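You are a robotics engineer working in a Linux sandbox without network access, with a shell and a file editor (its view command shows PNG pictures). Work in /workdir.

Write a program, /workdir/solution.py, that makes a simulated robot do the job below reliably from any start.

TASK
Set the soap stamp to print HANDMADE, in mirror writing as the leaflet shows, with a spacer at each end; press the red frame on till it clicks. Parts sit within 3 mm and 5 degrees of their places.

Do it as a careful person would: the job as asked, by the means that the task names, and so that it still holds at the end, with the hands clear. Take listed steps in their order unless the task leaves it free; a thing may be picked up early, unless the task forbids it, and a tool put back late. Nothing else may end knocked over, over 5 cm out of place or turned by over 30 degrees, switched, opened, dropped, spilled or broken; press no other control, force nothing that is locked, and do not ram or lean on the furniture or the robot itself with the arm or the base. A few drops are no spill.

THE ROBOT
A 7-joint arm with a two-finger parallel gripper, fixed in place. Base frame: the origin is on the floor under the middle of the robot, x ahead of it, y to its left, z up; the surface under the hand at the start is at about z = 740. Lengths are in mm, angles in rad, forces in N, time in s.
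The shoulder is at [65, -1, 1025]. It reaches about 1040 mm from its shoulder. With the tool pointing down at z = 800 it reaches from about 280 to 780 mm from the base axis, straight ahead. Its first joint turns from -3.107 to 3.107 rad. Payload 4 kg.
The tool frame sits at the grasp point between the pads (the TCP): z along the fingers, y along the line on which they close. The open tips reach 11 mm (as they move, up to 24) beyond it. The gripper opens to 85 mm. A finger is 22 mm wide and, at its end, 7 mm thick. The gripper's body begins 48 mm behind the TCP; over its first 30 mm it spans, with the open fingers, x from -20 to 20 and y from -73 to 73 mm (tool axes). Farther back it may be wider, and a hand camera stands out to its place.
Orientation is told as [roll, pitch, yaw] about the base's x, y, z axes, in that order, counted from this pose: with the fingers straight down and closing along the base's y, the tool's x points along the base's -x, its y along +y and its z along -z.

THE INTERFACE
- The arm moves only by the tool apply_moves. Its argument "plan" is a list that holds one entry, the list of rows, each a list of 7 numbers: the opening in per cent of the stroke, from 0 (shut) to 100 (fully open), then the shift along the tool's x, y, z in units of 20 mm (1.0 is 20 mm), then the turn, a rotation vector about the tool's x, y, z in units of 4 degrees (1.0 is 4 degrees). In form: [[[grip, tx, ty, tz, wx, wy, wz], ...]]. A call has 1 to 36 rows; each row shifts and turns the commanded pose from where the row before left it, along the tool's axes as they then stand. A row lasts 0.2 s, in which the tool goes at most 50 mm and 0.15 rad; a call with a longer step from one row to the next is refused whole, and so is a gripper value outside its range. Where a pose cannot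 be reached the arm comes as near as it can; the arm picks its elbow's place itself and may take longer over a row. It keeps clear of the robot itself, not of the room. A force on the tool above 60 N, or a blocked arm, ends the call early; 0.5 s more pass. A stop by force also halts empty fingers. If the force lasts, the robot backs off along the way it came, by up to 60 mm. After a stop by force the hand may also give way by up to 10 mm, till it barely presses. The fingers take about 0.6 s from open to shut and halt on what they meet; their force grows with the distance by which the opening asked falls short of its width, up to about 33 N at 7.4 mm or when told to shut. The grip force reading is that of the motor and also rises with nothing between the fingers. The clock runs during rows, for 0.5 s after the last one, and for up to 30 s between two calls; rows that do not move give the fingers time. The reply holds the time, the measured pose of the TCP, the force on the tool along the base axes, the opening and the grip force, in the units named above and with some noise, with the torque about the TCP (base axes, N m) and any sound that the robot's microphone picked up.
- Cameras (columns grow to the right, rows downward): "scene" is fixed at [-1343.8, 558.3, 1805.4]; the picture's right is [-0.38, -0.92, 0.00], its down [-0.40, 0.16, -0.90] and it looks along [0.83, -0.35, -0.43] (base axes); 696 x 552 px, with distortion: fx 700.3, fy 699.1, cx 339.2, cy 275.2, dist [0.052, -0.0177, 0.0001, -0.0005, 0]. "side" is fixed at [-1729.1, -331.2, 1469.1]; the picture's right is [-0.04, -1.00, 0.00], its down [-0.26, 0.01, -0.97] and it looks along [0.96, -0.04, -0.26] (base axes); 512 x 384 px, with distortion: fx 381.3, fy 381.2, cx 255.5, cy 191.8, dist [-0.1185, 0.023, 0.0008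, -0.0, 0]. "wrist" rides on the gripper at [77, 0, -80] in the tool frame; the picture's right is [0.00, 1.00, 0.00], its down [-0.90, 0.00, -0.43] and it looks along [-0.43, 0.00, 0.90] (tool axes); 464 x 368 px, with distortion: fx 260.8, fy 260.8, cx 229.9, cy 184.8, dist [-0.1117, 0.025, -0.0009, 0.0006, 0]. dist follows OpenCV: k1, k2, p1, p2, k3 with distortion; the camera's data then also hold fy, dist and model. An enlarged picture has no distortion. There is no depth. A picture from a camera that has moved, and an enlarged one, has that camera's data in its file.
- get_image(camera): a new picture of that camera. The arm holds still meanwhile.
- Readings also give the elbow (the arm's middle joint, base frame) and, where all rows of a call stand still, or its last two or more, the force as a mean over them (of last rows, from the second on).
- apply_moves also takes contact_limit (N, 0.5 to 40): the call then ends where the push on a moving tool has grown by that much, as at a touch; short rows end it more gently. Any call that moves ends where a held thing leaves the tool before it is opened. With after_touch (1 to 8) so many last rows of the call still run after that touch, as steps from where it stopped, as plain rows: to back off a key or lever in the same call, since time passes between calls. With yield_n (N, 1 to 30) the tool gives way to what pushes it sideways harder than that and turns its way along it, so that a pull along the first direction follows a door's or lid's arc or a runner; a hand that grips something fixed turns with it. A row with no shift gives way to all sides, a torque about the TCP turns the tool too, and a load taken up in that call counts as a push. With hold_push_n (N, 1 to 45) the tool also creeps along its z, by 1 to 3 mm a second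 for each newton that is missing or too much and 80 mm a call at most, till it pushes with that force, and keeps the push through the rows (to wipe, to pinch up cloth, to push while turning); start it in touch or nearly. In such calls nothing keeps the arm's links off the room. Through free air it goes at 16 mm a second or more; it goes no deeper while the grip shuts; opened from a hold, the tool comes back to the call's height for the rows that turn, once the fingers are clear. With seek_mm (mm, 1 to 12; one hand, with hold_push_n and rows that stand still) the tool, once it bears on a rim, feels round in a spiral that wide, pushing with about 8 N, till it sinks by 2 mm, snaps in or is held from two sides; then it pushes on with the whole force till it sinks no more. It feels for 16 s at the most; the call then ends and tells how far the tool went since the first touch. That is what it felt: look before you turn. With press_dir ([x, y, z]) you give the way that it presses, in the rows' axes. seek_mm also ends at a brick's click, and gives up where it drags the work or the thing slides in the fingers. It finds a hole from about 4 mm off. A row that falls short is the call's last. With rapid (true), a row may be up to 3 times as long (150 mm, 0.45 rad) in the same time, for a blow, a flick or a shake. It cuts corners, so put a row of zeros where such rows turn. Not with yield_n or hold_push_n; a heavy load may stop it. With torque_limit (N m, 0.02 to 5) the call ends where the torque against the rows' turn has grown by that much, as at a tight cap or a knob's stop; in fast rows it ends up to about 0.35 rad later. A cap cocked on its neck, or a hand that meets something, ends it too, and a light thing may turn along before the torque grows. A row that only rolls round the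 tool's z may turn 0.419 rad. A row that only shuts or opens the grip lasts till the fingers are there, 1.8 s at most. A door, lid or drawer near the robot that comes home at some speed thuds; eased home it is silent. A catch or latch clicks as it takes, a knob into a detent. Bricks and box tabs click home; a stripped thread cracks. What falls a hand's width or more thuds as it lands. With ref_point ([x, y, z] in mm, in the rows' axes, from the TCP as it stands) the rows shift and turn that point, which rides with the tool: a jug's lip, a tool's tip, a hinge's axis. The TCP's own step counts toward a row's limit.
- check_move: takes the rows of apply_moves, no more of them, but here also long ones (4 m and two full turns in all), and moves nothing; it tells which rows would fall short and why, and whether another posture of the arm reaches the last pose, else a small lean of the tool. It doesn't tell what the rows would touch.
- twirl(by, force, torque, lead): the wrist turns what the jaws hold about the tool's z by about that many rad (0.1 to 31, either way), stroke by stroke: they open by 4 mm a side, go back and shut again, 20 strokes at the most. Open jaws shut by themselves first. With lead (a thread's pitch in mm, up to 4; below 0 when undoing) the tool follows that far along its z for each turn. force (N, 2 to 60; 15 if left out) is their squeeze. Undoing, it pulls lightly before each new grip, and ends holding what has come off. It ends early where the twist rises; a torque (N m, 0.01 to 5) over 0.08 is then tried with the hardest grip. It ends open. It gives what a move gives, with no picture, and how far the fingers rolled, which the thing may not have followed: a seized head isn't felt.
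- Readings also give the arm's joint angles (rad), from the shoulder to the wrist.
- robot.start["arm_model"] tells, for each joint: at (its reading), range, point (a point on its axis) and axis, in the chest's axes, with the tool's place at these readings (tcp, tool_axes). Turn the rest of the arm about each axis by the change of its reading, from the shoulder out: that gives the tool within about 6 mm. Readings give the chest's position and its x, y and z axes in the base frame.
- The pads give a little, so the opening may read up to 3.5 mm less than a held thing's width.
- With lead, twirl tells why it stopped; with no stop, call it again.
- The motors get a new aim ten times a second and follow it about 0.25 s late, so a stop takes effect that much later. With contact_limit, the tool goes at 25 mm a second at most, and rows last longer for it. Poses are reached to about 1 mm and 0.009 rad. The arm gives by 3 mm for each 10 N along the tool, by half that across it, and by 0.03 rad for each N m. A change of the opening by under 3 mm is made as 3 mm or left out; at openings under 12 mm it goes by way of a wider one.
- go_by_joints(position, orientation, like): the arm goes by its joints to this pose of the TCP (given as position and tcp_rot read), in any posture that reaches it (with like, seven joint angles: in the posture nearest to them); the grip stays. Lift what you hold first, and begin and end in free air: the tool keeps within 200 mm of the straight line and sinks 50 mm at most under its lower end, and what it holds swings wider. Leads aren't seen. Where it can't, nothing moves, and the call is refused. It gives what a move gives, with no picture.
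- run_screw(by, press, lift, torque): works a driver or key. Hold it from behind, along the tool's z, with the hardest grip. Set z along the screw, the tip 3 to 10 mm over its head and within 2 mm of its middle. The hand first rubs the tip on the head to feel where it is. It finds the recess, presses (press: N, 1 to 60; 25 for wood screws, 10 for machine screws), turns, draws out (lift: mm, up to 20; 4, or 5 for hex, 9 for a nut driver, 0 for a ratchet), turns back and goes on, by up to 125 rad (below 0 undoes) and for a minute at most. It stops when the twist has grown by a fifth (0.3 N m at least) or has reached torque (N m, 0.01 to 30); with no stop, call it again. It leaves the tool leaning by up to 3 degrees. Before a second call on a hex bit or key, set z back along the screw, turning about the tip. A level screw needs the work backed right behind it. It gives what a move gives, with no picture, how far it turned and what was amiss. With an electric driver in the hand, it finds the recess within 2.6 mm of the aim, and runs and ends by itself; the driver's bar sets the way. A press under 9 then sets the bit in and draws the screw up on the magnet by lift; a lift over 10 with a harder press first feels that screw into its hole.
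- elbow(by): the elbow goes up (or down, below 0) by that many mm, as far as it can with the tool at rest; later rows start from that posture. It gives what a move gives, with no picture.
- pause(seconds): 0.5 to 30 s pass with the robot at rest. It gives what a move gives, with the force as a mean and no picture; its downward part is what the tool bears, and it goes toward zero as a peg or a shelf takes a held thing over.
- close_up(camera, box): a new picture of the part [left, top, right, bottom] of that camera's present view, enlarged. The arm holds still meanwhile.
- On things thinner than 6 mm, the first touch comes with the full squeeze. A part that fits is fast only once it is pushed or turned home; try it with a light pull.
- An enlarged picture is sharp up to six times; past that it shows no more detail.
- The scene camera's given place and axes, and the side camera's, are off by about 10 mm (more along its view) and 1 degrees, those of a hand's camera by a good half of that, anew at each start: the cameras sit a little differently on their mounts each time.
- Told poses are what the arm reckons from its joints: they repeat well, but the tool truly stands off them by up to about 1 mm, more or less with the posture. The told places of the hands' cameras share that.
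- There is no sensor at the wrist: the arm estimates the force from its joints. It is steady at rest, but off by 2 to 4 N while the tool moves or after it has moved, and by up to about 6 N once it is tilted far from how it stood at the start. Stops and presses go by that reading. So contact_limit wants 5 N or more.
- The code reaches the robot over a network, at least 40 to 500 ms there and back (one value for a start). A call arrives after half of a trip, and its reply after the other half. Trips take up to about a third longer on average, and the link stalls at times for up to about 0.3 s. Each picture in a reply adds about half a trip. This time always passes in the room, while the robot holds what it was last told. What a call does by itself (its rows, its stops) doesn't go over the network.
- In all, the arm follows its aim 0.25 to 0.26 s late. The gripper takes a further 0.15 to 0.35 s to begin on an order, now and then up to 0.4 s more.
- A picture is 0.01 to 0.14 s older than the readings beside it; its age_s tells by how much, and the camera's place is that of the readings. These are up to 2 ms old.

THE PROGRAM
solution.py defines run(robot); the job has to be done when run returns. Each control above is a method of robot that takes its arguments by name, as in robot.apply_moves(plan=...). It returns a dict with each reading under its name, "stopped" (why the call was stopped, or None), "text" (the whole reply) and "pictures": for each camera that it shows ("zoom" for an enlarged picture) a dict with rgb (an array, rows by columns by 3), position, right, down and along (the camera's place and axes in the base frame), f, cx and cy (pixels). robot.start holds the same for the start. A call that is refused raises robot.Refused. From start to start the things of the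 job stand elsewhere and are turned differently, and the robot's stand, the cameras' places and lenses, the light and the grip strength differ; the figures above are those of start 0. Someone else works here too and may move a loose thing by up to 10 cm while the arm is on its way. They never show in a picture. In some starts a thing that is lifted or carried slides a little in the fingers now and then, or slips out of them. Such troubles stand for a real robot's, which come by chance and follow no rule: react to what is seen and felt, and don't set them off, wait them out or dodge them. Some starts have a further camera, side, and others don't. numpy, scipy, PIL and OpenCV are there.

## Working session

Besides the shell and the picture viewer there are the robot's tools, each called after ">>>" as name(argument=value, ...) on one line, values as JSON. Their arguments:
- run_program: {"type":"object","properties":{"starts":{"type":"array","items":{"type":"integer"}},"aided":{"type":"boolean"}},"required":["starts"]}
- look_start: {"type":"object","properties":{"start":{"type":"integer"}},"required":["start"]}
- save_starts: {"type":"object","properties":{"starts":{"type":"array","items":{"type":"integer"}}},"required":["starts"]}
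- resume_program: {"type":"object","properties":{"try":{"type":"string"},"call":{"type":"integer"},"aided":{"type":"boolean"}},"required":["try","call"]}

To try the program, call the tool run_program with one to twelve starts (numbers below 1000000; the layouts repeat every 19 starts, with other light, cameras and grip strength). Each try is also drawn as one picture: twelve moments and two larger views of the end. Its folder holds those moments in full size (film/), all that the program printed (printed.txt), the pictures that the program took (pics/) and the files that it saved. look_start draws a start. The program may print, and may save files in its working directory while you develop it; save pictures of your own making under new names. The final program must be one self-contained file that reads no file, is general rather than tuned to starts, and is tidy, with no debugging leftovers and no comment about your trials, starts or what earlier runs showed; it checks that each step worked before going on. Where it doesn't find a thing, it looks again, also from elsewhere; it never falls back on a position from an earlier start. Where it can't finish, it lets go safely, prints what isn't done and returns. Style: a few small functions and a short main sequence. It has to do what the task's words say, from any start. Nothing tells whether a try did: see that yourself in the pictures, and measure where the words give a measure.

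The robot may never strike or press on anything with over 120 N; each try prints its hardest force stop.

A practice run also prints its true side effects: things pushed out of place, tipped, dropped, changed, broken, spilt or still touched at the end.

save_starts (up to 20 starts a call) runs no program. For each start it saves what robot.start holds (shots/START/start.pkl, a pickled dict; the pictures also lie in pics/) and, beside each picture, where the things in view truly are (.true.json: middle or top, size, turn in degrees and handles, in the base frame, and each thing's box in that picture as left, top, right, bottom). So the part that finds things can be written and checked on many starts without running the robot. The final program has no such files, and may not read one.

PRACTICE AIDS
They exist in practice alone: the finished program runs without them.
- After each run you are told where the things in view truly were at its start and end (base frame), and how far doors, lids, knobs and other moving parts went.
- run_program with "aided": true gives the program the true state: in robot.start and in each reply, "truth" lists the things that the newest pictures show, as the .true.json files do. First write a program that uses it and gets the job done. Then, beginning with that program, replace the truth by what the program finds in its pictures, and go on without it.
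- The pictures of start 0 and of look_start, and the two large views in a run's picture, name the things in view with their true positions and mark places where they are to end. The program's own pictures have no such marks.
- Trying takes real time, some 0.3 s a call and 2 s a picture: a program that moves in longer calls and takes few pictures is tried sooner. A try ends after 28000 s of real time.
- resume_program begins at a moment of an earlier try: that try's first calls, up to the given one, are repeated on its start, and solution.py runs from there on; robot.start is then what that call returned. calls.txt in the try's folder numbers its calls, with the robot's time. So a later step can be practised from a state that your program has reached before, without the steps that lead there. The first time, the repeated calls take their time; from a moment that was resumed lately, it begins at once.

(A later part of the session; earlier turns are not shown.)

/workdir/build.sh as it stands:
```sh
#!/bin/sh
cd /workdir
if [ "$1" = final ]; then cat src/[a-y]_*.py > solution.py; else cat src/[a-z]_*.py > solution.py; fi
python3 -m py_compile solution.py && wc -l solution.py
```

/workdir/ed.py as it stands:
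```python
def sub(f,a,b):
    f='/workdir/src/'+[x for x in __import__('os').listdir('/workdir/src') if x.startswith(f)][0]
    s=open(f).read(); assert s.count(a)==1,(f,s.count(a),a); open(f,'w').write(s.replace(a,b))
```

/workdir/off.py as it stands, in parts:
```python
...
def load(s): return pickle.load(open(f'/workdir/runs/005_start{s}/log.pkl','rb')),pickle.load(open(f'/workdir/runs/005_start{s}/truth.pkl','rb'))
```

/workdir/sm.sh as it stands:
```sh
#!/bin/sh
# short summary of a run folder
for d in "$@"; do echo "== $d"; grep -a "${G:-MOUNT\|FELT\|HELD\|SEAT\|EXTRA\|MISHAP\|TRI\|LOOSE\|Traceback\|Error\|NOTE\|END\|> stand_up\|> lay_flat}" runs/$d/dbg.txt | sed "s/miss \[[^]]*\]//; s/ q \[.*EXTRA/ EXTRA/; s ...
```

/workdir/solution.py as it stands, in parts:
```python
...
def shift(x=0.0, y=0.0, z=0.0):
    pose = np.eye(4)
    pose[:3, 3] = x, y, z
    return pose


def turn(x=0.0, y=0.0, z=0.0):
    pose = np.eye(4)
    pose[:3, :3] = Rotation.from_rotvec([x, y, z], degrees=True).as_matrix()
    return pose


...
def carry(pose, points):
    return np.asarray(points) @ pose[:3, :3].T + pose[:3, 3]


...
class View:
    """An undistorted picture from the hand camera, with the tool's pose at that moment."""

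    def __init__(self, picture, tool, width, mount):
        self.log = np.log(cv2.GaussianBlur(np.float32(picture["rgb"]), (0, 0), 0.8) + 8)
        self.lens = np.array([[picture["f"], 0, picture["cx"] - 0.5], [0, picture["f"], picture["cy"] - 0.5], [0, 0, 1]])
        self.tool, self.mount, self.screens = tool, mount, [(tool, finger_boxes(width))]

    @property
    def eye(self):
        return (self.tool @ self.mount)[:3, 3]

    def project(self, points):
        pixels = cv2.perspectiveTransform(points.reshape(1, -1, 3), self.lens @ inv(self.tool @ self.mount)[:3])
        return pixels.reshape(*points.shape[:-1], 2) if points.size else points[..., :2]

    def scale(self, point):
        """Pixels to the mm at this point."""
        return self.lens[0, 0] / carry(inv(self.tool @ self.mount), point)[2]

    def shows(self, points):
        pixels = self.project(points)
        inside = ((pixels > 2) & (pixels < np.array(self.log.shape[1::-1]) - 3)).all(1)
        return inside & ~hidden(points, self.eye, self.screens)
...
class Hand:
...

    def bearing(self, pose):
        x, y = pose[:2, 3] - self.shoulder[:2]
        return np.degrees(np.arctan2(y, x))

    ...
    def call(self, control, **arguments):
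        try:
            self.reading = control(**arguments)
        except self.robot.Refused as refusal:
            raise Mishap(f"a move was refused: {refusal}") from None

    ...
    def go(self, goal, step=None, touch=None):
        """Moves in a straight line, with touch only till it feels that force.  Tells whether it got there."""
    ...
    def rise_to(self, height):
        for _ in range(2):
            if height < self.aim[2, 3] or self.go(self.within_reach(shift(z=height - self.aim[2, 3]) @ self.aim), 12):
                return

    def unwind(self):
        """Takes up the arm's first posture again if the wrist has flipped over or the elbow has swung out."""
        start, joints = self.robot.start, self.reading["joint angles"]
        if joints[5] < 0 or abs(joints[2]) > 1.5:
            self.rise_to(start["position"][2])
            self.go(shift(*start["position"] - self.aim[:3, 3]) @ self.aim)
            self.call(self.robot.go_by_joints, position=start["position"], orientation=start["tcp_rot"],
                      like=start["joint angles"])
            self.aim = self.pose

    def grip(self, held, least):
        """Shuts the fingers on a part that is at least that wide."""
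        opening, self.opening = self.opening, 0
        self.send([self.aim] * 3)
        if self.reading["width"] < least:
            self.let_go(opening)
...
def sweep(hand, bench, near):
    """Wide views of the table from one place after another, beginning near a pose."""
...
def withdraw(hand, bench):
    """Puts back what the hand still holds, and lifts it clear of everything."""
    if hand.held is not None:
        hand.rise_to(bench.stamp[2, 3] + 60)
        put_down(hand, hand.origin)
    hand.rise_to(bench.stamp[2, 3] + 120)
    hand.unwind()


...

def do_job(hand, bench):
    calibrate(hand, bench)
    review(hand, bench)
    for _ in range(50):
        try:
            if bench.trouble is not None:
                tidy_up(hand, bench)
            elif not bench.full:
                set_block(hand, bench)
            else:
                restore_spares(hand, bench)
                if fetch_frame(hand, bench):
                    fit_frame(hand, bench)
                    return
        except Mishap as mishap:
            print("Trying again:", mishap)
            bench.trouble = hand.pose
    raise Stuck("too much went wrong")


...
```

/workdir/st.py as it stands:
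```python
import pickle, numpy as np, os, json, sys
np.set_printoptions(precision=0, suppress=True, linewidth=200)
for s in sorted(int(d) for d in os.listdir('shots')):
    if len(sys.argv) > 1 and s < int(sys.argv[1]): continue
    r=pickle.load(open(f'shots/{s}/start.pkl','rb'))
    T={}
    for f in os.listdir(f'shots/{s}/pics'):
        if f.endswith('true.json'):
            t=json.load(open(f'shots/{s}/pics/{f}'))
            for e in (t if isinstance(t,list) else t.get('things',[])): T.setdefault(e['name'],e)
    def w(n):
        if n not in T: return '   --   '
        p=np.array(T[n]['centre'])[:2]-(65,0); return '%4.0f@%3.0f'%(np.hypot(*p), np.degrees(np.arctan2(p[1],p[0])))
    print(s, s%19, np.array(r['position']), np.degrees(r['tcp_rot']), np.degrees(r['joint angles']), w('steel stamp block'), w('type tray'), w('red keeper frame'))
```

```bash
cd /workdir && python3 st.py 49
```

```text
49 11 [403. 250. 991.] [0. 0. 0.] [ 24.  20. -17.  94.   6.  67. 138.]  631@ 42  668@ 23  661@ 65
50 12 [  87.  366. 1087.] [ 0.  0. -0.] [85.  8. -0. 91.  0. 82. 94.]  622@ 51    --     721@ 69
51 13 [ 460.   15. 1032.] [ 0.  0. -0.] [-42.  26. -65.  92.  23.  78. 154.]  639@ 45  662@ 23  681@ 62
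52 14 [ 181.  331. 1093.] [ 0. -0.  0.] [ 69.   5.  -0.  92.   0.  82. 110.]  589@ 53    --     681@ 74
53 15 [541. -49. 990.] [0. 0. 0.] [  19.   29.   40.   84.  -19.   74. -157.]  599@ 44  622@ 22  612@ 66
54 16 [ 177.  425. 1074.] [0. 0. 0.] [ 75.  18.   1.  80.  -0.  82. 106.]  543@ 53    --     672@ 74
55 17 [380. 353. 999.] [0. 0. 0.] [ 43.  25.  -7.  83.   3.  72. 129.]  580@ 34    --     638@ 59
56 18 [ 338.  255. 1036.] [0. 0. 0.] [ 36.  11.  -8.  96.   2.  73. 136.]  533@ 44  569@ 20  640@ 68
57 0 [ 542.  -42. 1014.] [-0. -0. -0.] [  21.   29.   43.   81.  -20.   78. -158.]  523@ 52  529@ 23  531@ 72
58 1 [ 449.  100. 1035.] [ 0.  0. -0.] [-29.  25. -64.  91.  23.  78. 143.]  533@ 32  620@ 10  589@ 56
59 2 [ 482.  250. 1065.] [-0.  0. -0.] [ 17.  27. -23.  70.  10.  85. 141.]  582@ 44  622@ 22  602@ 65
60 3 [ 370.  260. 1073.] [ 0. -0.  0.] [ 29.  14. -14.  86.   3.  80. 137.]  620@ 43  634@ 21  621@ 69
61 4 [ 302.  347. 1091.] [0. 0. 0.] [ 54.  15.  -1.  80.   0.  84. 125.]  530@ 45    --     543@ 68
62 5 [542.  40. 999.] [-0. -0.  0.] [-26.  36. -53.  80.  29.  78. 152.]  589@ 36  628@ 11  582@ 60
63 6 [ 101.  449. 1070.] [0. 0. 0.] [87. 19.  3. 79. -1. 82. 96.]  551@ 47    --     584@ 71
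64 7 [ 472.   61. 1045.] [ 0. -0.  0.] [-32.  26. -62.  87.  23.  80. 149.]  515@ 39  593@ 15  590@ 60
65 8 [   6.  376. 1063.] [ 0.  0. -0.] [98. 10. -0. 92.  0. 78. 82.]  669@ 54    --     734@ 71
66 9 [536. -92. 994.] [0. 0. 0.] [  14.   30.   41.   83.  -20.   75. -152.]  534@ 43  601@ 15  614@ 64
67 10 [ 522.   67. 1006.] [ 0. -0.  0.] [-23.  32. -53.  83.  26.  77. 149.]  548@ 46  565@ 20  589@ 64
68 11 [ 454.   72. 1077.] [0. 0. 0.] [-34.  23. -65.  85.  21.  85. 149.]  631@ 42  668@ 23  661@ 65
69 12 [ 432.  155. 1068.] [0. 0. 0.] [-19.  23. -62.  86.  20.  83. 137.]  622@ 51  641@ 28  721@ 69
70 13 [ 479.  209. 1011.] [ 0.  0. -0.] [  1.  29. -40.  82.  18.  76. 138.]  639@ 45  662@ 23  681@ 62
71 14 [ 434.  148. 1010.] [-0.  0.  0.] [-10.  20. -42.  95.  14.  71. 144.]  589@ 53  547@ 29  681@ 74
72 15 [481. 253. 991.] [0. 0. 0.] [ 17.  29. -23.  80.  11.  73. 140.]  599@ 44  622@ 22  612@ 66
73 16 [ 445.  114. 1025.] [0. 0. 0.] [-26.  25. -62.  93.  23.  76. 140.]  543@ 53  542@ 30  672@ 74
74 17 [ 459.   31. 1075.] [ 0.  0. -0.] [-44.  40. -93.  85.  40.  95. 135.]  580@ 34  665@ 14  638@ 59
75 18 [ 116.  445. 1062.] [0. 0. 0.] [85. 19.  3. 80. -1. 81. 98.]  533@ 44    --     640@ 68
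76 0 [101. 422. 991.] [ 0.  0. -0.] [83. 19. -2. 94.  1. 67. 95.]  523@ 52    --     531@ 72
77 1 [ 459.   31. 1024.] [0. 0. 0.] [130. -41.  87.  96.  41.  87. 134.]  533@ 32  620@ 10  589@ 56
78 2 [ 485.  245. 1073.] [0. 0. 0.] [ 17.  27. -23.  69.  10.  86. 142.]  582@ 44  622@ 22  602@ 65
79 3 [223. 423. 993.] [0. 0. 0.] [ 69.  22.   0.  89.  -0.  69. 111.]  620@ 43    --     621@ 69
80 4 [ 453.   78. 1030.] [0. 0. 0.] [-32.  26. -64.  92.  23.  77. 145.]  530@ 45  546@ 12  543@ 68
81 5 [ 486. -100. 1046.] [0. 0. 0.] [  14.   20.   39.   85.  -13.   79. -154.]  589@ 36  628@ 11  582@ 60
82 6 [ 230.  398. 1081.] [0. 0. 0.] [ 68.  17.   2.  80.  -1.  83. 114.]  551@ 47    --     584@ 71
83 7 [ 473.  268. 1007.] [0. 0. 0.] [ 22.  28. -17.  78.   8.  75. 140.]  515@ 39  593@ 15  590@ 60
84 8 [ 115.  470. 1019.] [0. 0. 0.] [82. 24. -2. 81.  1. 75. 96.]  669@ 54    --     734@ 71
85 9 [ 543.  -22. 1007.] [0. 0. 0.] [  24.   29.   43.   82.  -20.   77. -160.]  534@ 43  601@ 15  614@ 64
86 10 [ 291.  366. 1034.] [0. 0. 0.] [ 54.  18.  -4.  87.   1.  75. 121.]  548@ 46    --     589@ 64
87 11 [ 408.  242. 1092.] [0. 0. 0.] [ 26.  16. -12.  80.   3.  85. 142.]  631@ 42  668@ 23  661@ 65
88 12 [ 268.  332. 1053.] [0. 0. 0.] [ 55.  12.  -3.  92.   1.  76. 122.]  622@ 51    --     721@ 69
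```

```bash
cd /workdir && python3 - <<'E'
from ed import sub
sub('e', '''    def unwind(self):
        """Takes up the arm's first posture again if the wrist has flipped over or the elbow has swung out."""
        start, joints = self.robot.start, self.reading["joint angles"]
        if joints[5] < 0 or abs(joints[2]) > 1.5:
            self.rise_to(start["position"][2])
            self.go(shift(*start["position"] - self.aim[:3, 3]) @ self.aim)
            self.call(self.robot.go_by_joints, position=start["position"], orientation=start["tcp_rot"],
                      like=start["joint angles"])
            self.aim = self.pose
''', '''    def unwind(self):
        """Draws the hand up and in, and takes up a posture with the elbow on top and all joints far from their ends."""
        bearing, height = self.bearing(self.aim), self.shoulder[2] + 50
        self.rise_to(height)
        for radius in (380, 330, 280):
            position = carry(shift(*self.shoulder[:2], height) @ turn(z=bearing), (radius, 0, 0))
            self.go(shift(*position - self.aim[:3, 3]) @ self.aim)
            with suppress(Mishap):
                self.call(self.robot.go_by_joints, position=position.tolist(),
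                          orientation=np.radians([0, 0, bearing - 90]).tolist(),
                          like=np.radians([bearing, 10, 0, 90, 0, 80, 90]).tolist())
                self.aim = self.pose
                if not self.twisted:
                    return
''')
sub('e', '''    def bearing(self, pose):
''', '''    @property
    def twisted(self):
        """Whether shoulder or wrist has flipped over, or the elbow has swung out."""
        _, shoulder, swing, _, _, wrist, _ = self.reading["joint angles"]
        return shoulder < -0.2 or wrist < 0 or abs(swing) > 1.5

    def bearing(self, pose):
''')
sub('g', '''    hand.unwind()
''', '''    if hand.twisted:
        hand.unwind()
''')
sub('g', '''def do_job(hand, bench):
''', '''def do_job(hand, bench):
    hand.unwind()
''')
E
./build.sh; cat >> solution.py <<'E'

def do_job(hand, bench):
    q = lambda: (np.degrees(hand.reading["joint angles"]).round().astype(int).tolist(), hand.reading["position"], hand.reading["time"])
    _S.update(hand=hand, bench=bench)
    print(q()); hand.unwind(); print(q(), [l for l in hand.reading["text"].split("\n")[9:11]])
    g = sweep(hand, bench, bench.stamp)
    for _ in range(7): next(g)
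    print(q())
    hand.unwind(); print(q())
E
```

```text
1255 solution.py
```

>>> run_program(starts=[39,28,30,77,20,57,74,65,52,46], aided=true)

```text
start 39: the program ran to its end; ended at 46 s after 19 calls; force stops 0; side effects: none; picture: runs/026_start39/film.png
truly, at the start (base frame, mm): steel stamp block middle [518.0, 280.0, 755.0], turned 123.0 degrees; letter e block middle [696.0, 129.0, 756.0], turned -49.0 degrees; letter d block middle [655.0, 94.0, 756.0], turned -49.0 degrees; letter a block middle [710.0, 30.0, 756.0], turned -49.0 degrees; letter m block middle [641.0, 193.0, 756.0], turned -49.0 degrees; letter d block middle [751.0, 65.0, 756.0], turned -49.0 degrees; letter n block middle [600.0, 157.0, 756.0], turned -49.0 degrees; letter a block middle [723.0, 97.0, 756.0], turned -49.0 degrees; letter h block middle [682.0, 62.0, 756.0], turned -49.0 degrees; blank spacer middle [341.0, 457.0, 755.0], turned -34.0 degrees; blank spacer middle [391.0, 424.0, 755.0], turned -34.0 degrees; red keeper frame middle [396.0, 487.0, 749.0], turned -34.0 degrees; letter t block middle [628.0, 126.0, 756.0], turned -49.0 degrees; type tray middle [675.0, 111.0, 745.0], turned -49.0 degrees; letter l block middle [669.0, 161.0, 756.0], turned -49.0 degrees
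truly, at the end (base frame, mm): steel stamp block middle [518.0, 280.0, 755.0], turned 123.0 degrees; letter e block middle [696.0, 129.0, 756.0], turned -49.0 degrees; letter d block middle [655.0, 94.0, 756.0], turned -49.0 degrees; letter a block middle [710.0, 30.0, 756.0], turned -49.0 degrees; letter m block middle [641.0, 193.0, 756.0], turned -49.0 degrees; letter d block middle [751.0, 65.0, 756.0], turned -49.0 degrees; letter n block middle [600.0, 157.0, 756.0], turned -49.0 degrees; letter a block middle [723.0, 97.0, 756.0], turned -49.0 degrees; letter h block middle [682.0, 62.0, 756.0], turned -49.0 degrees; blank spacer middle [341.0, 457.0, 755.0], turned -34.0 degrees; blank spacer middle [391.0, 424.0, 755.0], turned -34.0 degrees; red keeper frame middle [396.0, 487.0, 749.0], turned -34.0 degrees; letter t block middle [628.0, 126.0, 756.0], turned -49.0 degrees; type tray middle [675.0, 111.0, 745.0], turned -49.0 degrees; letter l block middle [669.0, 161.0, 756.0], turned -49.0 degrees
([122, -43, 79, 88, 43, 99, 141], [459.0, -34.7, 1079.1], 0.0)
([-4, 10, 2, 91, -1, 80, 91], [439.2, -33.0, 1074.6], 8.0) ['chest position: [0.1, -0.1, 1024.8]', 'chest axes: [[1.0, 0.0, 0.0], [0.0, 1.0, 0.0], [0.0, 0.0, 1.0]]']
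([-1, 34, -2, 69, 1, 78, 89], [599.7, -0.7, 999.6], 38.5)
([0, 10, 0, 91, 0, 80, 90], [440.0, 0.3, 1074.7], 45.3)

start 28: the program ran to its end; ended at 37 s after 20 calls; force stops 0; side effects: none; picture: runs/026_start28/film.png
truly, at the start (base frame, mm): steel stamp block middle [456.0, 363.0, 755.0], turned 77.0 degrees; letter e block middle [665.0, 177.0, 756.0], turned -45.0 degrees; letter d block middle [626.0, 139.0, 756.0], turned -45.0 degrees; letter a block middle [686.0, 79.0, 756.0], turned -45.0 degrees; letter m block middle [605.0, 236.0, 756.0], turned -45.0 degrees; letter d block middle [724.0, 117.0, 756.0], turned -45.0 degrees; letter n block middle [567.0, 198.0, 756.0], turned -45.0 degrees; letter a block middle [694.0, 147.0, 756.0], turned -45.0 degrees; letter h block middle [656.0, 109.0, 756.0], turned -45.0 degrees; blank spacer middle [279.0, 522.0, 755.0], turned -33.0 degrees; blank spacer middle [330.0, 490.0, 755.0], turned -33.0 degrees; red keeper frame middle [334.0, 552.0, 749.0], turned -33.0 degrees; letter t block middle [597.0, 168.0, 756.0], turned -45.0 degrees; type tray middle [645.0, 158.0, 745.0], turned -45.0 degrees; letter l block middle [635.0, 206.0, 756.0], turned -45.0 degrees
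truly, at the end (base frame, mm): steel stamp block middle [456.0, 363.0, 755.0], turned 77.0 degrees; letter e block middle [665.0, 177.0, 756.0], turned -45.0 degrees; letter d block middle [626.0, 139.0, 756.0], turned -45.0 degrees; letter a block middle [686.0, 79.0, 756.0], turned -45.0 degrees; letter m block middle [605.0, 236.0, 756.0], turned -45.0 degrees; letter d block middle [724.0, 117.0, 756.0], turned -45.0 degrees; letter n block middle [567.0, 198.0, 756.0], turned -45.0 degrees; letter a block middle [694.0, 147.0, 756.0], turned -45.0 degrees; letter h block middle [656.0, 109.0, 756.0], turned -45.0 degrees; blank spacer middle [279.0, 522.0, 755.0], turned -33.0 degrees; blank spacer middle [330.0, 490.0, 755.0], turned -33.0 degrees; red keeper frame middle [334.0, 552.0, 749.0], turned -33.0 degrees; letter t block middle [597.0, 168.0, 756.0], turned -45.0 degrees; type tray middle [645.0, 158.0, 745.0], turned -45.0 degrees; letter l block middle [635.0, 206.0, 756.0], turned -45.0 degrees
([126, -52, 74, 95, 50, 99, 131], [459.1, -20.4, 1033.9], 0.0)
([-1, 10, 3, 91, -1, 80, 91], [439.2, -19.9, 1074.7], 8.9) ['chest position: [0.0, -0.2, 1024.6]', 'chest axes: [[1.0, 0.0, 0.0], [0.0, 1.0, 0.0], [0.0, 0.0, 1.0]]']
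([-1, 34, -2, 68, 1, 78, 89], [600.5, -0.1, 1000.4], 32.2)
([0, 10, 0, 91, 0, 80, 90], [439.7, -0.5, 1074.5], 37.2)

start 30: the program ran to its end; ended at 39 s after 20 calls; force stops 0; side effects: none; picture: runs/026_start30/film.png
truly, at the start (base frame, mm): steel stamp block middle [530.0, 426.0, 755.0], turned -35.0 degrees; letter e block middle [698.0, 281.0, 756.0], turned -44.0 degrees; letter d block middle [660.0, 242.0, 756.0], turned -44.0 degrees; letter a block middle [721.0, 184.0, 756.0], turned -44.0 degrees; letter m block middle [637.0, 340.0, 756.0], turned -44.0 degrees; letter d block middle [758.0, 223.0, 756.0], turned -44.0 degrees; letter n block middle [600.0, 301.0, 756.0], turned -44.0 degrees; letter a block middle [728.0, 252.0, 756.0], turned -44.0 degrees; letter h block middle [690.0, 213.0, 756.0], turned -44.0 degrees; blank spacer middle [304.0, 551.0, 755.0], turned -8.0 degrees; blank spacer middle [363.0, 542.0, 755.0], turned -8.0 degrees; red keeper frame middle [341.0, 601.0, 749.0], turned -8.0 degrees; letter t block middle [630.0, 272.0, 756.0], turned -44.0 degrees; type tray middle [679.0, 262.0, 745.0], turned -44.0 degrees
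truly, at the end (base frame, mm): steel stamp block middle [530.0, 426.0, 755.0], turned -35.0 degrees; letter e block middle [698.0, 281.0, 756.0], turned -44.0 degrees; letter d block middle [660.0, 242.0, 756.0], turned -44.0 degrees; letter a block middle [721.0, 184.0, 756.0], turned -44.0 degrees; letter m block middle [637.0, 340.0, 756.0], turned -44.0 degrees; letter d block middle [758.0, 223.0, 756.0], turned -44.0 degrees; letter n block middle [600.0, 301.0, 756.0], turned -44.0 degrees; letter a block middle [728.0, 252.0, 756.0], turned -44.0 degrees; letter h block middle [690.0, 213.0, 756.0], turned -44.0 degrees; blank spacer middle [304.0, 551.0, 755.0], turned -8.0 degrees; blank spacer middle [363.0, 542.0, 755.0], turned -8.0 degrees; red keeper frame middle [341.0, 601.0, 749.0], turned -8.0 degrees
([127, -42, 86, 96, 42, 88, 136], [460.1, 4.0, 1023.2], 0.0)
([1, 10, 1, 90, 0, 80, 91], [439.6, 3.6, 1074.9], 9.1) ['chest position: [0.1, 0.0, 1024.7]', 'chest axes: [[1.0, 0.0, 0.0], [0.0, 1.0, 0.0], [0.0, 0.0, 1.0]]']
([0, 34, 0, 69, 0, 78, 90], [599.5, -0.8, 999.7], 33.8)
([-1, 10, -2, 90, 0, 80, 89], [440.6, -0.2, 1074.3], 38.8)

start 77: the program ran to its end; ended at 40 s after 20 calls; force stops 0; side effects: none; picture: runs/026_start77/film.png
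truly, at the start (base frame, mm): steel stamp block middle [518.0, 280.0, 755.0], turned 123.0 degrees; letter e block middle [696.0, 129.0, 756.0], turned -49.0 degrees; letter d block middle [655.0, 94.0, 756.0], turned -49.0 degrees; letter a block middle [710.0, 30.0, 756.0], turned -49.0 degrees; letter m block middle [641.0, 193.0, 756.0], turned -49.0 degrees; letter d block middle [751.0, 65.0, 756.0], turned -49.0 degrees; letter n block middle [600.0, 157.0, 756.0], turned -49.0 degrees; letter a block middle [723.0, 97.0, 756.0], turned -49.0 degrees; letter h block middle [682.0, 62.0, 756.0], turned -49.0 degrees; blank spacer middle [341.0, 457.0, 755.0], turned -34.0 degrees; blank spacer middle [391.0, 424.0, 755.0], turned -34.0 degrees; red keeper frame middle [396.0, 487.0, 749.0], turned -34.0 degrees; letter t block middle [628.0, 126.0, 756.0], turned -49.0 degrees; type tray middle [675.0, 111.0, 745.0], turned -49.0 degrees; letter l block middle [669.0, 161.0, 756.0], turned -49.0 degrees
truly, at the end (base frame, mm): steel stamp block middle [518.0, 280.0, 755.0], turned 123.0 degrees; letter e block middle [696.0, 129.0, 756.0], turned -49.0 degrees; letter d block middle [655.0, 94.0, 756.0], turned -49.0 degrees; letter a block middle [710.0, 30.0, 756.0], turned -49.0 degrees; letter m block middle [641.0, 193.0, 756.0], turned -49.0 degrees; letter d block middle [751.0, 65.0, 756.0], turned -49.0 degrees; letter n block middle [600.0, 157.0, 756.0], turned -49.0 degrees; letter a block middle [723.0, 97.0, 756.0], turned -49.0 degrees; letter h block middle [682.0, 62.0, 756.0], turned -49.0 degrees; blank spacer middle [341.0, 457.0, 755.0], turned -34.0 degrees; blank spacer middle [391.0, 424.0, 755.0], turned -34.0 degrees; red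 keeper frame middle [396.0, 487.0, 749.0], turned -34.0 degrees; letter t block middle [628.0, 126.0, 756.0], turned -49.0 degrees; type tray middle [675.0, 111.0, 745.0], turned -49.0 degrees; letter l block middle [669.0, 161.0, 756.0], turned -49.0 degrees
([130, -41, 87, 96, 41, 87, 134], [458.6, 30.6, 1023.8], 0.0)
([3, 10, -1, 90, 0, 80, 90], [438.9, 29.0, 1075.1], 9.3) ['chest position: [-0.3, -0.0, 1024.8]', 'chest axes: [[1.0, 0.0, 0.0], [0.0, 1.0, 0.0], [0.0, 0.0, 1.0]]']
([0, 33, 1, 69, -1, 77, 91], [598.4, -0.7, 999.3], 34.4)
([-1, 10, -1, 90, 0, 80, 90], [439.7, -0.3, 1074.8], 39.8)

start 20: the program ran to its end; ended at 45 s after 20 calls; force stops 0; side effects: none; picture: runs/026_start20/film.png
truly, at the start (base frame, mm): steel stamp block middle [518.0, 280.0, 755.0], turned 123.0 degrees; letter e block middle [696.0, 129.0, 756.0], turned -49.0 degrees; letter d block middle [655.0, 94.0, 756.0], turned -49.0 degrees; letter a block middle [710.0, 30.0, 756.0], turned -49.0 degrees; letter m block middle [641.0, 193.0, 756.0], turned -49.0 degrees; letter d block middle [751.0, 65.0, 756.0], turned -49.0 degrees; letter n block middle [600.0, 157.0, 756.0], turned -49.0 degrees; letter a block middle [723.0, 97.0, 756.0], turned -49.0 degrees; letter h block middle [682.0, 62.0, 756.0], turned -49.0 degrees; blank spacer middle [341.0, 457.0, 755.0], turned -34.0 degrees; blank spacer middle [391.0, 424.0, 755.0], turned -34.0 degrees; red keeper frame middle [396.0, 487.0, 749.0], turned -34.0 degrees; letter t block middle [628.0, 126.0, 756.0], turned -49.0 degrees; type tray middle [675.0, 111.0, 745.0], turned -49.0 degrees; letter l block middle [669.0, 161.0, 756.0], turned -49.0 degrees
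truly, at the end (base frame, mm): steel stamp block middle [518.0, 280.0, 755.0], turned 123.0 degrees; letter e block middle [696.0, 129.0, 756.0], turned -49.0 degrees; letter d block middle [655.0, 94.0, 756.0], turned -49.0 degrees; letter a block middle [710.0, 30.0, 756.0], turned -49.0 degrees; letter m block middle [641.0, 193.0, 756.0], turned -49.0 degrees; letter d block middle [751.0, 65.0, 756.0], turned -49.0 degrees; letter n block middle [600.0, 157.0, 756.0], turned -49.0 degrees; letter a block middle [723.0, 97.0, 756.0], turned -49.0 degrees; letter h block middle [682.0, 62.0, 756.0], turned -49.0 degrees; blank spacer middle [341.0, 457.0, 755.0], turned -34.0 degrees; blank spacer middle [391.0, 424.0, 755.0], turned -34.0 degrees; red keeper frame middle [396.0, 487.0, 749.0], turned -34.0 degrees; letter t block middle [628.0, 126.0, 756.0], turned -49.0 degrees; type tray middle [675.0, 111.0, 745.0], turned -49.0 degrees; letter l block middle [669.0, 161.0, 756.0], turned -49.0 degrees
([11, 26, 44, 91, -19, 71, -144], [488.6, -142.3, 987.3], 0.0)
([-18, 10, 0, 91, 0, 80, 90], [420.8, -119.8, 1074.5], 16.4) ['chest position: [0.0, 0.1, 1024.7]', 'chest axes: [[1.0, 0.0, 0.0], [0.0, 1.0, 0.0], [0.0, 0.0, 1.0]]']
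([-6, 34, -10, 68, 6, 78, 86], [601.0, 0.6, 1000.4], 40.1)
([-3, 10, -3, 90, 0, 80, 90], [440.2, 0.5, 1074.8], 45.4)

start 57: the program ran to its end; ended at 49 s after 20 calls; force stops 0; side effects: none; picture: runs/026_start57/film.png
truly, at the start (base frame, mm): steel stamp block middle [389.0, 411.0, 755.0], turned 54.0 degrees; letter e block middle [568.0, 228.0, 756.0], turned -34.0 degrees; letter d block middle [538.0, 183.0, 756.0], turned -34.0 degrees; letter a block middle [608.0, 136.0, 756.0], turned -34.0 degrees; letter m block middle [499.0, 274.0, 756.0], turned -34.0 degrees; letter d block middle [638.0, 181.0, 756.0], turned -34.0 degrees; letter n block middle [469.0, 230.0, 756.0], turned -34.0 degrees; letter a block middle [603.0, 204.0, 756.0], turned -34.0 degrees; letter h block middle [573.0, 159.0, 756.0], turned -34.0 degrees; blank spacer middle [167.0, 492.0, 755.0], turned -50.0 degrees; blank spacer middle [206.0, 446.0, 755.0], turned -50.0 degrees; red keeper frame middle [228.0, 505.0, 749.0], turned -50.0 degrees; letter t block middle [503.0, 206.0, 756.0], turned -34.0 degrees; wing nut middle [750.0, 114.0, 758.0], turned -135.0 degrees; type tray middle [553.0, 205.0, 745.0], turned -34.0 degrees; wing nut middle [786.0, 78.0, 758.0], turned -135.0 degrees
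truly, at the end (base frame, mm): steel stamp block middle [389.0, 411.0, 755.0], turned 54.0 degrees; letter e block middle [568.0, 228.0, 756.0], turned -34.0 degrees; letter d block middle [538.0, 183.0, 756.0], turned -34.0 degrees; letter a block middle [608.0, 136.0, 756.0], turned -34.0 degrees; letter m block middle [499.0, 274.0, 756.0], turned -34.0 degrees; letter d block middle [638.0, 181.0, 756.0], turned -34.0 degrees; letter n block middle [469.0, 230.0, 756.0], turned -34.0 degrees; letter a block middle [603.0, 204.0, 756.0], turned -34.0 degrees; letter h block middle [573.0, 159.0, 756.0], turned -34.0 degrees; blank spacer middle [167.0, 492.0, 755.0], turned -50.0 degrees; blank spacer middle [206.0, 446.0, 755.0], turned -50.0 degrees; red keeper frame middle [228.0, 505.0, 749.0], turned -50.0 degrees; letter t block middle [503.0, 206.0, 756.0], turned -34.0 degrees; type tray middle [553.0, 205.0, 745.0], turned -34.0 degrees; letter l block middle [534.0, 251.0, 756.0], turned -34.0 degrees
([21, 29, 43, 81, -20, 78, -158], [541.9, -41.8, 1014.0], 0.0)
([-4, 10, 1, 91, 0, 80, 90], [438.0, -33.0, 1074.7], 17.3) ['chest position: [0.0, -0.0, 1024.7]', 'chest axes: [[1.0, 0.0, 0.0], [0.0, 1.0, 0.0], [0.0, 0.0, 1.0]]']
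([-2, 34, -3, 68, 1, 78, 89], [600.9, 0.4, 999.4], 43.0)
([0, 10, 0, 90, 0, 80, 91], [440.6, 0.4, 1075.0], 48.6)

start 74: the program ran to its end; ended at 34 s after 19 calls; force stops 0; side effects: none; picture: runs/026_start74/film.png
truly, at the start (base frame, mm): steel stamp block middle [546.0, 324.0, 755.0], turned -38.0 degrees; letter e block middle [732.0, 174.0, 756.0], turned -53.0 degrees; letter d block middle [689.0, 141.0, 756.0], turned -53.0 degrees; letter a block middle [740.0, 75.0, 756.0], turned -53.0 degrees; letter m block middle [681.0, 241.0, 756.0], turned -53.0 degrees; letter d block middle [783.0, 107.0, 756.0], turned -53.0 degrees; letter n block middle [638.0, 208.0, 756.0], turned -53.0 degrees; letter a block middle [758.0, 141.0, 756.0], turned -53.0 degrees; letter h block middle [715.0, 108.0, 756.0], turned -53.0 degrees; blank spacer middle [332.0, 538.0, 755.0], turned -53.0 degrees; blank spacer middle [368.0, 490.0, 755.0], turned -53.0 degrees; red keeper frame middle [394.0, 547.0, 749.0], turned -53.0 degrees; letter t block middle [664.0, 175.0, 756.0], turned -53.0 degrees; type tray middle [711.0, 158.0, 745.0], turned -53.0 degrees; letter l block middle [707.0, 208.0, 756.0], turned -53.0 degrees
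truly, at the end (base frame, mm): steel stamp block middle [546.0, 324.0, 755.0], turned -38.0 degrees; letter e block middle [732.0, 174.0, 756.0], turned -53.0 degrees; letter d block middle [689.0, 141.0, 756.0], turned -53.0 degrees; letter a block middle [740.0, 75.0, 756.0], turned -53.0 degrees; letter m block middle [681.0, 241.0, 756.0], turned -53.0 degrees; letter d block middle [783.0, 107.0, 756.0], turned -53.0 degrees; letter n block middle [638.0, 208.0, 756.0], turned -53.0 degrees; letter a block middle [758.0, 141.0, 756.0], turned -53.0 degrees; letter h block middle [715.0, 108.0, 756.0], turned -53.0 degrees; blank spacer middle [332.0, 538.0, 755.0], turned -53.0 degrees; blank spacer middle [368.0, 490.0, 755.0], turned -53.0 degrees; red keeper frame middle [394.0, 547.0, 749.0], turned -53.0 degrees; letter t block middle [664.0, 175.0, 756.0], turned -53.0 degrees
([-44, 40, -93, 85, 40, 95, 135], [459.1, 30.8, 1075.2], 0.0)
([3, 10, -2, 91, 1, 80, 89], [439.0, 29.4, 1074.8], 5.9) ['chest position: [-0.1, 0.1, 1024.8]', 'chest axes: [[1.0, 0.0, 0.0], [0.0, 1.0, 0.0], [0.0, 0.0, 1.0]]']
([0, 34, 1, 68, -1, 78, 91], [600.2, -0.4, 998.8], 29.0)
([-1, 10, -1, 90, 0, 80, 90], [440.0, 0.1, 1074.7], 33.7)

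start 65: the program ran to its end; ended at 43 s after 23 calls; force stops 0; side effects: none; picture: runs/026_start65/film.png
truly, at the start (base frame, mm): steel stamp block middle [455.0, 543.0, 755.0], turned -166.0 degrees; letter e block middle [623.0, 343.0, 756.0], turned -51.0 degrees; letter d block middle [581.0, 308.0, 756.0], turned -51.0 degrees; letter a block middle [634.0, 243.0, 756.0], turned -51.0 degrees; letter m block middle [570.0, 408.0, 756.0], turned -51.0 degrees; letter d block middle [676.0, 278.0, 756.0], turned -51.0 degrees; letter n block middle [528.0, 374.0, 756.0], turned -51.0 degrees; letter a block middle [649.0, 310.0, 756.0], turned -51.0 degrees; letter h block middle [607.0, 276.0, 756.0], turned -51.0 degrees; blank spacer middle [248.0, 663.0, 755.0], turned -30.0 degrees; blank spacer middle [300.0, 632.0, 755.0], turned -30.0 degrees; red keeper frame middle [302.0, 695.0, 749.0], turned -30.0 degrees
truly, at the end (base frame, mm): steel stamp block middle [455.0, 543.0, 755.0], turned -166.0 degrees; letter e block middle [623.0, 343.0, 756.0], turned -51.0 degrees; letter d block middle [581.0, 308.0, 756.0], turned -51.0 degrees; letter a block middle [634.0, 243.0, 756.0], turned -51.0 degrees; letter m block middle [570.0, 408.0, 756.0], turned -51.0 degrees; letter d block middle [676.0, 278.0, 756.0], turned -51.0 degrees; letter n block middle [528.0, 374.0, 756.0], turned -51.0 degrees; letter a block middle [649.0, 310.0, 756.0], turned -51.0 degrees; letter h block middle [607.0, 276.0, 756.0], turned -51.0 degrees; blank spacer middle [248.0, 663.0, 755.0], turned -30.0 degrees; blank spacer middle [300.0, 632.0, 755.0], turned -30.0 degrees; red keeper frame middle [302.0, 695.0, 749.0],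 turned -30.0 degrees
([98, 10, 0, 92, 0, 78, 82], [6.1, 375.9, 1062.8], 0.0)
([96, 3, -2, 98, 0, 79, 90], [13.2, 327.1, 1075.0], 6.7) ['chest position: [-0.0, -0.1, 1024.9]', 'chest axes: [[1.0, 0.0, 0.0], [0.0, 1.0, 0.0], [0.0, 0.0, 1.0]]']
([19, 36, 37, 70, -21, 81, 106], [599.6, -0.7, 1001.2], 35.3)
([0, 10, 1, 90, 0, 80, 91], [440.1, -0.5, 1075.1], 43.3)

start 52: the program ran to its end; ended at 32 s after 19 calls; force stops 0; side effects: none; picture: runs/026_start52/film.png
truly, at the start (base frame, mm): steel stamp block middle [417.0, 472.0, 755.0], turned -134.0 degrees; letter e block middle [564.0, 283.0, 756.0], turned -45.0 degrees; letter d block middle [526.0, 244.0, 756.0], turned -45.0 degrees; letter a block middle [585.0, 185.0, 756.0], turned -45.0 degrees; letter m block middle [505.0, 342.0, 756.0], turned -45.0 degrees; letter d block middle [623.0, 223.0, 756.0], turned -45.0 degrees; letter n block middle [466.0, 304.0, 756.0], turned -45.0 degrees; letter a block middle [594.0, 253.0, 756.0], turned -45.0 degrees; letter h block middle [555.0, 215.0, 756.0], turned -45.0 degrees; blank spacer middle [188.0, 652.0, 755.0], turned -59.0 degrees; blank spacer middle [219.0, 601.0, 755.0], turned -59.0 degrees; red keeper frame middle [251.0, 655.0, 749.0], turned -59.0 degrees
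truly, at the end (base frame, mm): steel stamp block middle [417.0, 472.0, 755.0], turned -134.0 degrees; letter e block middle [564.0, 283.0, 756.0], turned -45.0 degrees; letter d block middle [526.0, 244.0, 756.0], turned -45.0 degrees; letter a block middle [585.0, 185.0, 756.0], turned -45.0 degrees; letter m block middle [505.0, 342.0, 756.0], turned -45.0 degrees; letter d block middle [623.0, 223.0, 756.0], turned -45.0 degrees; letter n block middle [466.0, 304.0, 756.0], turned -45.0 degrees; letter a block middle [594.0, 253.0, 756.0], turned -45.0 degrees; letter h block middle [555.0, 215.0, 756.0], turned -45.0 degrees; blank spacer middle [188.0, 652.0, 755.0], turned -59.0 degrees; blank spacer middle [219.0, 601.0, 755.0], turned -59.0 degrees; red keeper frame middle [251.0, 655.0, 749.0], turned -59.0 degrees; letter t block middle [496.0, 274.0, 756.0], turned -45.0 degrees; type tray middle [545.0, 263.0, 745.0], turned -45.0 degrees
([69, 5, 0, 92, 0, 82, 110], [181.0, 330.6, 1093.3], 0.0)
([71, 10, 1, 91, 0, 80, 90], [190.7, 357.0, 1074.4], 2.8) ['chest position: [0.2, 0.1, 1024.9]', 'chest axes: [[1.0, 0.0, 0.0], [0.0, 1.0, 0.0], [0.0, 0.0, 1.0]]']
([15, 35, 28, 69, -16, 80, 102], [600.1, -0.4, 998.7], 26.0)
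([0, 10, 1, 90, 0, 80, 90], [440.4, -0.0, 1074.9], 32.2)

start 46: the program ran to its end; ended at 35 s after 20 calls; force stops 0; side effects: none; picture: runs/026_start46/film.png
truly, at the start (base frame, mm): steel stamp block middle [455.0, 543.0, 755.0], turned -166.0 degrees; letter e block middle [623.0, 343.0, 756.0], turned -51.0 degrees; letter d block middle [581.0, 308.0, 756.0], turned -51.0 degrees; letter a block middle [634.0, 243.0, 756.0], turned -51.0 degrees; letter m block middle [570.0, 408.0, 756.0], turned -51.0 degrees; letter d block middle [676.0, 278.0, 756.0], turned -51.0 degrees; letter n block middle [528.0, 374.0, 756.0], turned -51.0 degrees; letter a block middle [649.0, 310.0, 756.0], turned -51.0 degrees; letter h block middle [607.0, 276.0, 756.0], turned -51.0 degrees; blank spacer middle [248.0, 663.0, 755.0], turned -30.0 degrees; blank spacer middle [300.0, 632.0, 755.0], turned -30.0 degrees; red keeper frame middle [302.0, 695.0, 749.0], turned -30.0 degrees; letter t block middle [554.0, 341.0, 756.0], turned -51.0 degrees; type tray middle [602.0, 326.0, 745.0], turned -51.0 degrees; letter l block middle [596.0, 375.0, 756.0], turned -51.0 degrees
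truly, at the end (base frame, mm): steel stamp block middle [455.0, 543.0, 755.0], turned -166.0 degrees; letter e block middle [623.0, 343.0, 756.0], turned -51.0 degrees; letter d block middle [581.0, 308.0, 756.0], turned -51.0 degrees; letter a block middle [634.0, 243.0, 756.0], turned -51.0 degrees; letter m block middle [570.0, 408.0, 756.0], turned -51.0 degrees; letter d block middle [676.0, 278.0, 756.0], turned -51.0 degrees; letter n block middle [528.0, 374.0, 756.0], turned -51.0 degrees; letter a block middle [649.0, 310.0, 756.0], turned -51.0 degrees; letter h block middle [607.0, 276.0, 756.0], turned -51.0 degrees; blank spacer middle [248.0, 663.0, 755.0], turned -30.0 degrees; blank spacer middle [300.0, 632.0, 755.0], turned -30.0 degrees; red keeper frame middle [302.0, 695.0, 749.0], turned -30.0 degrees
([-30, 28, -54, 89, 23, 74, 154], [493.0, 34.4, 1006.6], 0.0)
([2, 10, -3, 90, 1, 80, 90], [438.8, 30.1, 1074.9], 7.5) ['chest position: [-0.0, -0.2, 1024.8]', 'chest axes: [[1.0, 0.0, 0.0], [0.0, 1.0, 0.0], [0.0, 0.0, 1.0]]']
([0, 33, 1, 69, -1, 78, 91], [599.2, -1.3, 1000.3], 30.5)
([-1, 9, -1, 91, 0, 80, 90], [439.1, -0.9, 1075.0], 35.3)
```

```bash
cd /workdir && head -8 runs/026_start65/calls.txt; head -8 runs/026_start65/dbg.txt | cut -c1-250; cat runs/026_start65/printed.txt | head; ls runs/026_start65
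```

```text
1 0.9 s apply_moves
2 2.0 s apply_moves
3 3.1 s apply_moves
4 5.1 s apply_moves
5 6.7 s go_by_joints
6 10.2 s apply_moves
7 10.6 s close_up
8 12.6 s apply_moves
[1]   move 3  [   6.   375.8 1064.4] miss [ 0.08 -0.1  10.5   0.    0.   -0.  ] F [0.1, 0.3, -0.1] w 85.1 t 0.9 q [ 0 92  0 78 82] EXTRA ['out of reach, approached as far as the arm can: row 1 (row 1']
[2]   move 2  [   6.   375.8 1064.3] miss [-0.02  0.   10.6   0.    0.   -0.  ] F [0.1, 0.3, -0.2] w 85.1 t 2.0 q [ 0 92  0 78 82] EXTRA ['out of reach, approached as far as the arm can: row 1 (row 1']
[3]   move 2  [   6.   375.8 1064.3] miss [ 0.06 -0.25 10.6   0.    0.   -0.  ] F [0.2, 0.3, -0.2] w 85.1 t 3.1 q [ 0 92  0 78 82] EXTRA ['out of reach, approached as far as the arm can: row 1 (row 1']
[4]   move 3  [  13.3  327.1 1075.1] miss [-0.13  0.54 -0.2   0.    0.   -0.  ] F [-1.6, 0.1, -1.4] w 85.1 t 5.1 q [-1 98  0 79 82]
[5]   move 12  [ 442.5  380.3 1000.5] miss [-1.48 -0.55 -0.5  -0.17  0.11  0.03] F [0.6, 0.2, -1.1] w 85.1 t 10.2 q [ 19  69 -11  78  98]
[7]   move 5  [ 329.   467.6 1000.2] miss [ 0.89 -0.46 -0.2  -0.11 -0.    0.14] F [-2.3, -0.3, -0.7] w 85.1 t 12.6 q [15 69 -8 78 96]
[9]   move 8  [ 527.8  268.9 1000.4] miss [-0.94 -0.37 -0.4   0.    0.17 -0.01] F [-0.6, -0.8, -0.7] w 85.1 t 15.8 q [ 25  69 -14  79 101]
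[11]   move 12  [ 199.4  521.8 1000.2] miss [ 0.43  0.2  -0.2   0.23 -0.23  0.18] F [-0.4, -0.4, -0.9] w 85.1 t 19.9 q [11 69 -6 78 94]
([98, 10, 0, 92, 0, 78, 82], [6.1, 375.9, 1062.8], 0.0)
([96, 3, -2, 98, 0, 79, 90], [13.2, 327.1, 1075.0], 6.7) ['chest position: [-0.0, -0.1, 1024.9]', 'chest axes: [[1.0, 0.0, 0.0], [0.0, 1.0, 0.0], [0.0, 0.0, 1.0]]']
([19, 36, 37, 70, -21, 81, 106], [599.6, -0.7, 1001.2], 35.3)
([0, 10, 1, 90, 0, 80, 91], [440.1, -0.5, 1075.1], 43.3)
calls.txt
dbg.txt
film
film.png
pics
printed.txt
rec.pkl
solution.py
```

View /workdir/runs/026_start65/film.png

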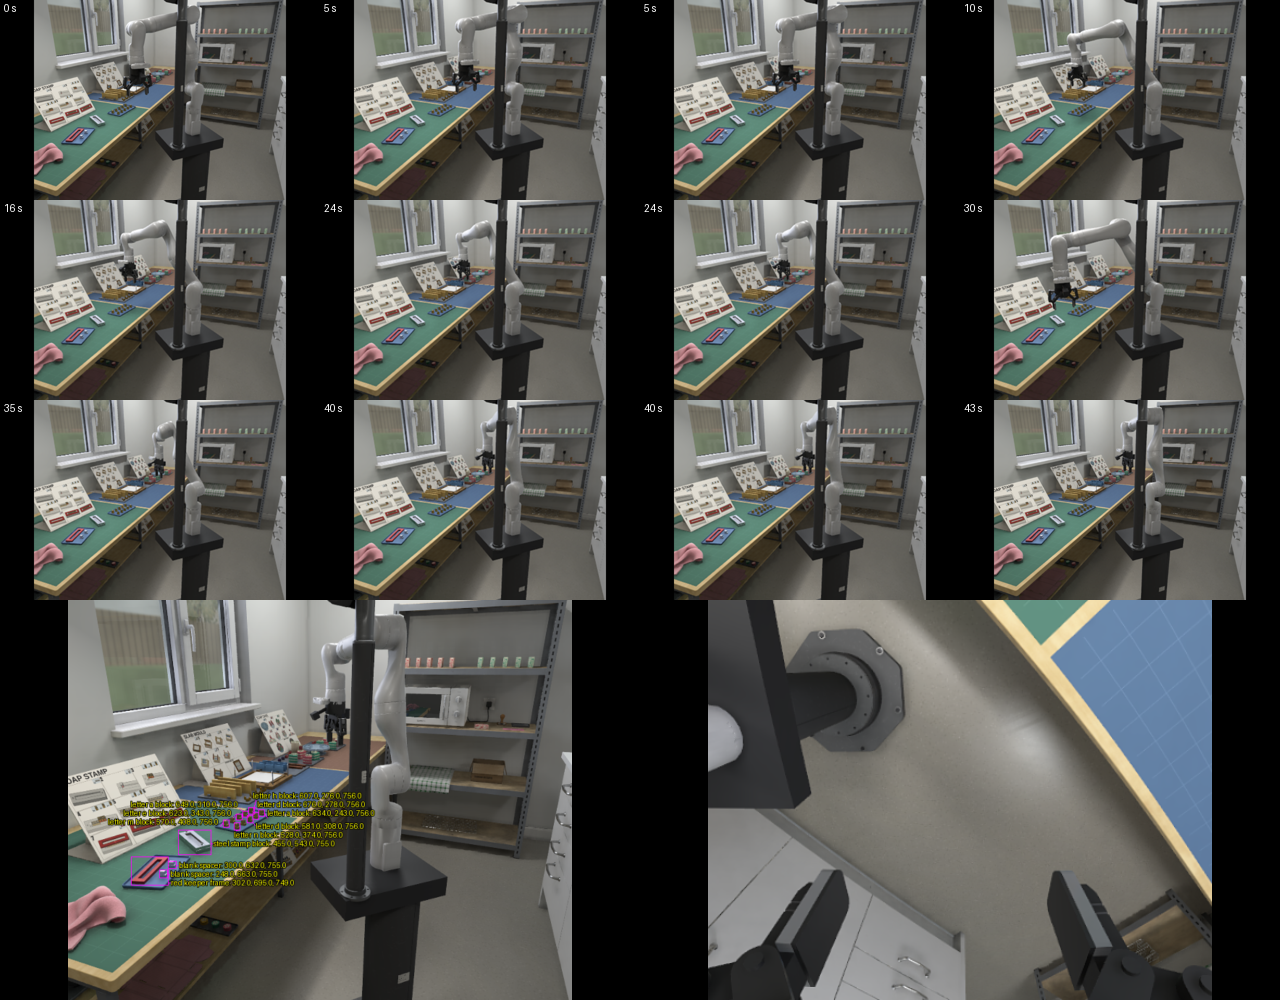

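```bash
cd /workdir && python3 - <<'E'
import pickle
R=pickle.load(open('runs/026_start65/rec.pkl','rb'))
M=[r for r in R if r[0]=='move']
for m in M[:4]: print([l for l in m[6]['text'].split('\n') if 'reach' in l or 'elbow' in l])
E
cat runs/026_start65/calls.txt | wc -l
```

```text
['elbow: [56.0, 72.2, 1439.0]', "out of reach, approached as far as the arm can: row 1 (row 1: the arm would meet the robot's body; short by 4.0 mm and 0.0 rad)"]
['elbow: [56.0, 72.2, 1439.0]', "out of reach, approached as far as the arm can: row 1 (row 1: the arm would meet the robot's body; short by 11.0 mm and 0.0 rad)"]
['elbow: [56.0, 72.2, 1439.0]', "out of reach, approached as far as the arm can: row 1 (row 1: the arm would meet the robot's body; short by 11.0 mm and 0.0 rad)"]
['elbow: [63.1, 22.0, 1444.9]']
22
```

```bash
cd /workdir && python3 - <<'E'
from ed import sub
sub('e', '''        bearing, height = self.bearing(self.aim), self.shoulder[2] + 50
        self.rise_to(height)
        for radius in (380, 330, 280):
            position = carry(shift(*self.shoulder[:2], height) @ turn(z=bearing), (radius, 0, 0))
''', '''        bearing = min(self.bearing(self.aim), 60)  # farther round, the elbow comes near the robot's mast
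        for radius in (380, 330, 280):
            position = carry(shift(*self.shoulder) @ turn(z=bearing), (radius, 0, 50))
''')
E
G='NOTE\|SEAT.*False\|EXTRA.*left\|MISHAP\|TRI\|Traceback\|Error\|END\|> stand_up\|> make_room\|> lay_flat\|> fetch_frame\|> fit_frame\|> press\|snap\|click' ./sm.sh 022_start29 022_start35 022_start37
```

```text
== 022_start29
[48] MISHAP pick the spacer is not where it was [306. 467.5 817.2]
[61] TRI [55, 57, 59, 61] [282.84 504.43 754.6 ] tilt 0 score 0.79
[343] > fetch_frame real 622
[354] TRI [348, 350, 352, 354] [321.85 531.19 754.21] tilt 0 score 0.97
[364] > fit_frame real 671
[365] NOTE DROP frame carry [454.1, 384.3, 812.5]
[366] MISHAP fit_frame a part slipped out of the fingers [454.1 384.3 812.5]
[367] > fetch_frame real 678
[376] TRI [370, 372, 374, 376] [480.77 372.76 760.09] tilt 41 score 0.97
[376] > lay_flat [ 474.74 376.68 751.77 -23.52 43.52 -116.62] [321.82 531.17 743.21 -0.16 0.11 -46.94] real 703
[393] > fetch_frame real 741
[402] TRI [396, 398, 400, 402] [322.56 531.31 754.59] tilt 1 score 0.97
[424] NOTE DROP frame lift [323.4, 530.6, 810.3]
[425] MISHAP take a part slipped out of the fingers [323.4 530.6 810.3]
[426] > fetch_frame real 804
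[435] TRI [429, 431, 433, 435] [319.81 528.17 754.28] tilt 0 score 0.97
[457] NOTE DROP frame lift [320.0, 527.7, 810.6]
[458] MISHAP take a part slipped out of the fingers [320. 527.7 810.6]
[459] > fetch_frame real 851
[468] TRI [462, 464, 466, 468] [319.68 528.2 754.56] tilt 0 score 0.97
[490] NOTE DROP frame lift [319.9, 527.7, 810.2]
[491] MISHAP take a part slipped out of the fingers [319.9 527.7 810.2]
[492] > fetch_frame real 896
[501] TRI [495, 497, 499, 501] [319.36 528.26 754.35] tilt 0 score 0.97
[523] > fit_frame real 942
[535] > press 0 real 961
[544] move 2 [443.7 397.8 797.5] F [-3.6, -7.8, 26.5] w 23.2 t 852.7 EXTRA ['heard: snap']
[547] END real 977
== 022_start35
[81] NOTE DROP E down [376.5, 459.8, 802.7]
[82] MISHAP lower_onto a part slipped out of the fingers [376.5 459.8 802.7]
[96] TRI [88, 92, 94, 96] [372.83 466.48 764.27] tilt 3 score 0.67
[102] TRI [90, 98, 100, 102] [362.22 485.24 766.75] tilt 132 score 0.41
[104] > stand_up [372.46 466.89 753.28 3.34 -1.03 119.13] real 214
[130] TRI [124, 126, 128, 130] [326.52 342.72 750.48] tilt 0 score 0.83
[390] > fetch_frame real 759
[405] TRI [399, 401, 403, 405] [254.69 643.95 752.63] tilt 0 score 0.96
[415] > fit_frame real 808
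[416] NOTE DROP frame end [411.3, 434.1, 811.6]
[417] MISHAP fit_frame a part slipped out of the fingers [411.3 434.1 811.6]
[418] > fetch_frame real 814
[429] TRI [423, 425, 427, 429] [413.76 468. 760.01] tilt 58 score 0.90
[429] > lay_flat [406.05 462.68 754.25 -53.71 28.02 -50.64] [254.64 643.93 741.63 -0.15 0.27 -22.76] real 839
[446] > fetch_frame real 872
[455] TRI [449, 451, 453, 455] [252.79 643.68 752.16] tilt 1 score 0.97
[477] > fit_frame real 923
[482] NOTE DROP frame over [394.3, 430.6, 809.5]
[483] MISHAP lower_onto a part slipped out of the fingers [394.3 430.6 809.5]
[484] > fetch_frame real 934
[493] TRI [487, 489, 491, 493] [393.93 431.34 774.35] tilt 0 score 0.94
[503] > fit_frame real 972
[515] > press 0 real 988
[524] move 2 [394.5 431.1 796.9] F [-3.3, -7.1, 25.6] w 24.1 t 882.9 EXTRA ['heard: snap']
[527] END real 1003
== 022_start37
[335] > fetch_frame real 592
[352] TRI [346, 348, 350, 352] [303.18 593.06 753.46] tilt 0 score 0.97
[362] > fit_frame real 656
[374] > press 0 real 680
[382] move 2 [446.5 372.9 797.4] F [-4.7, -2.9, 20.1] w 23.2 t 570.4 EXTRA ['heard: snap']
[385] END real 703
```

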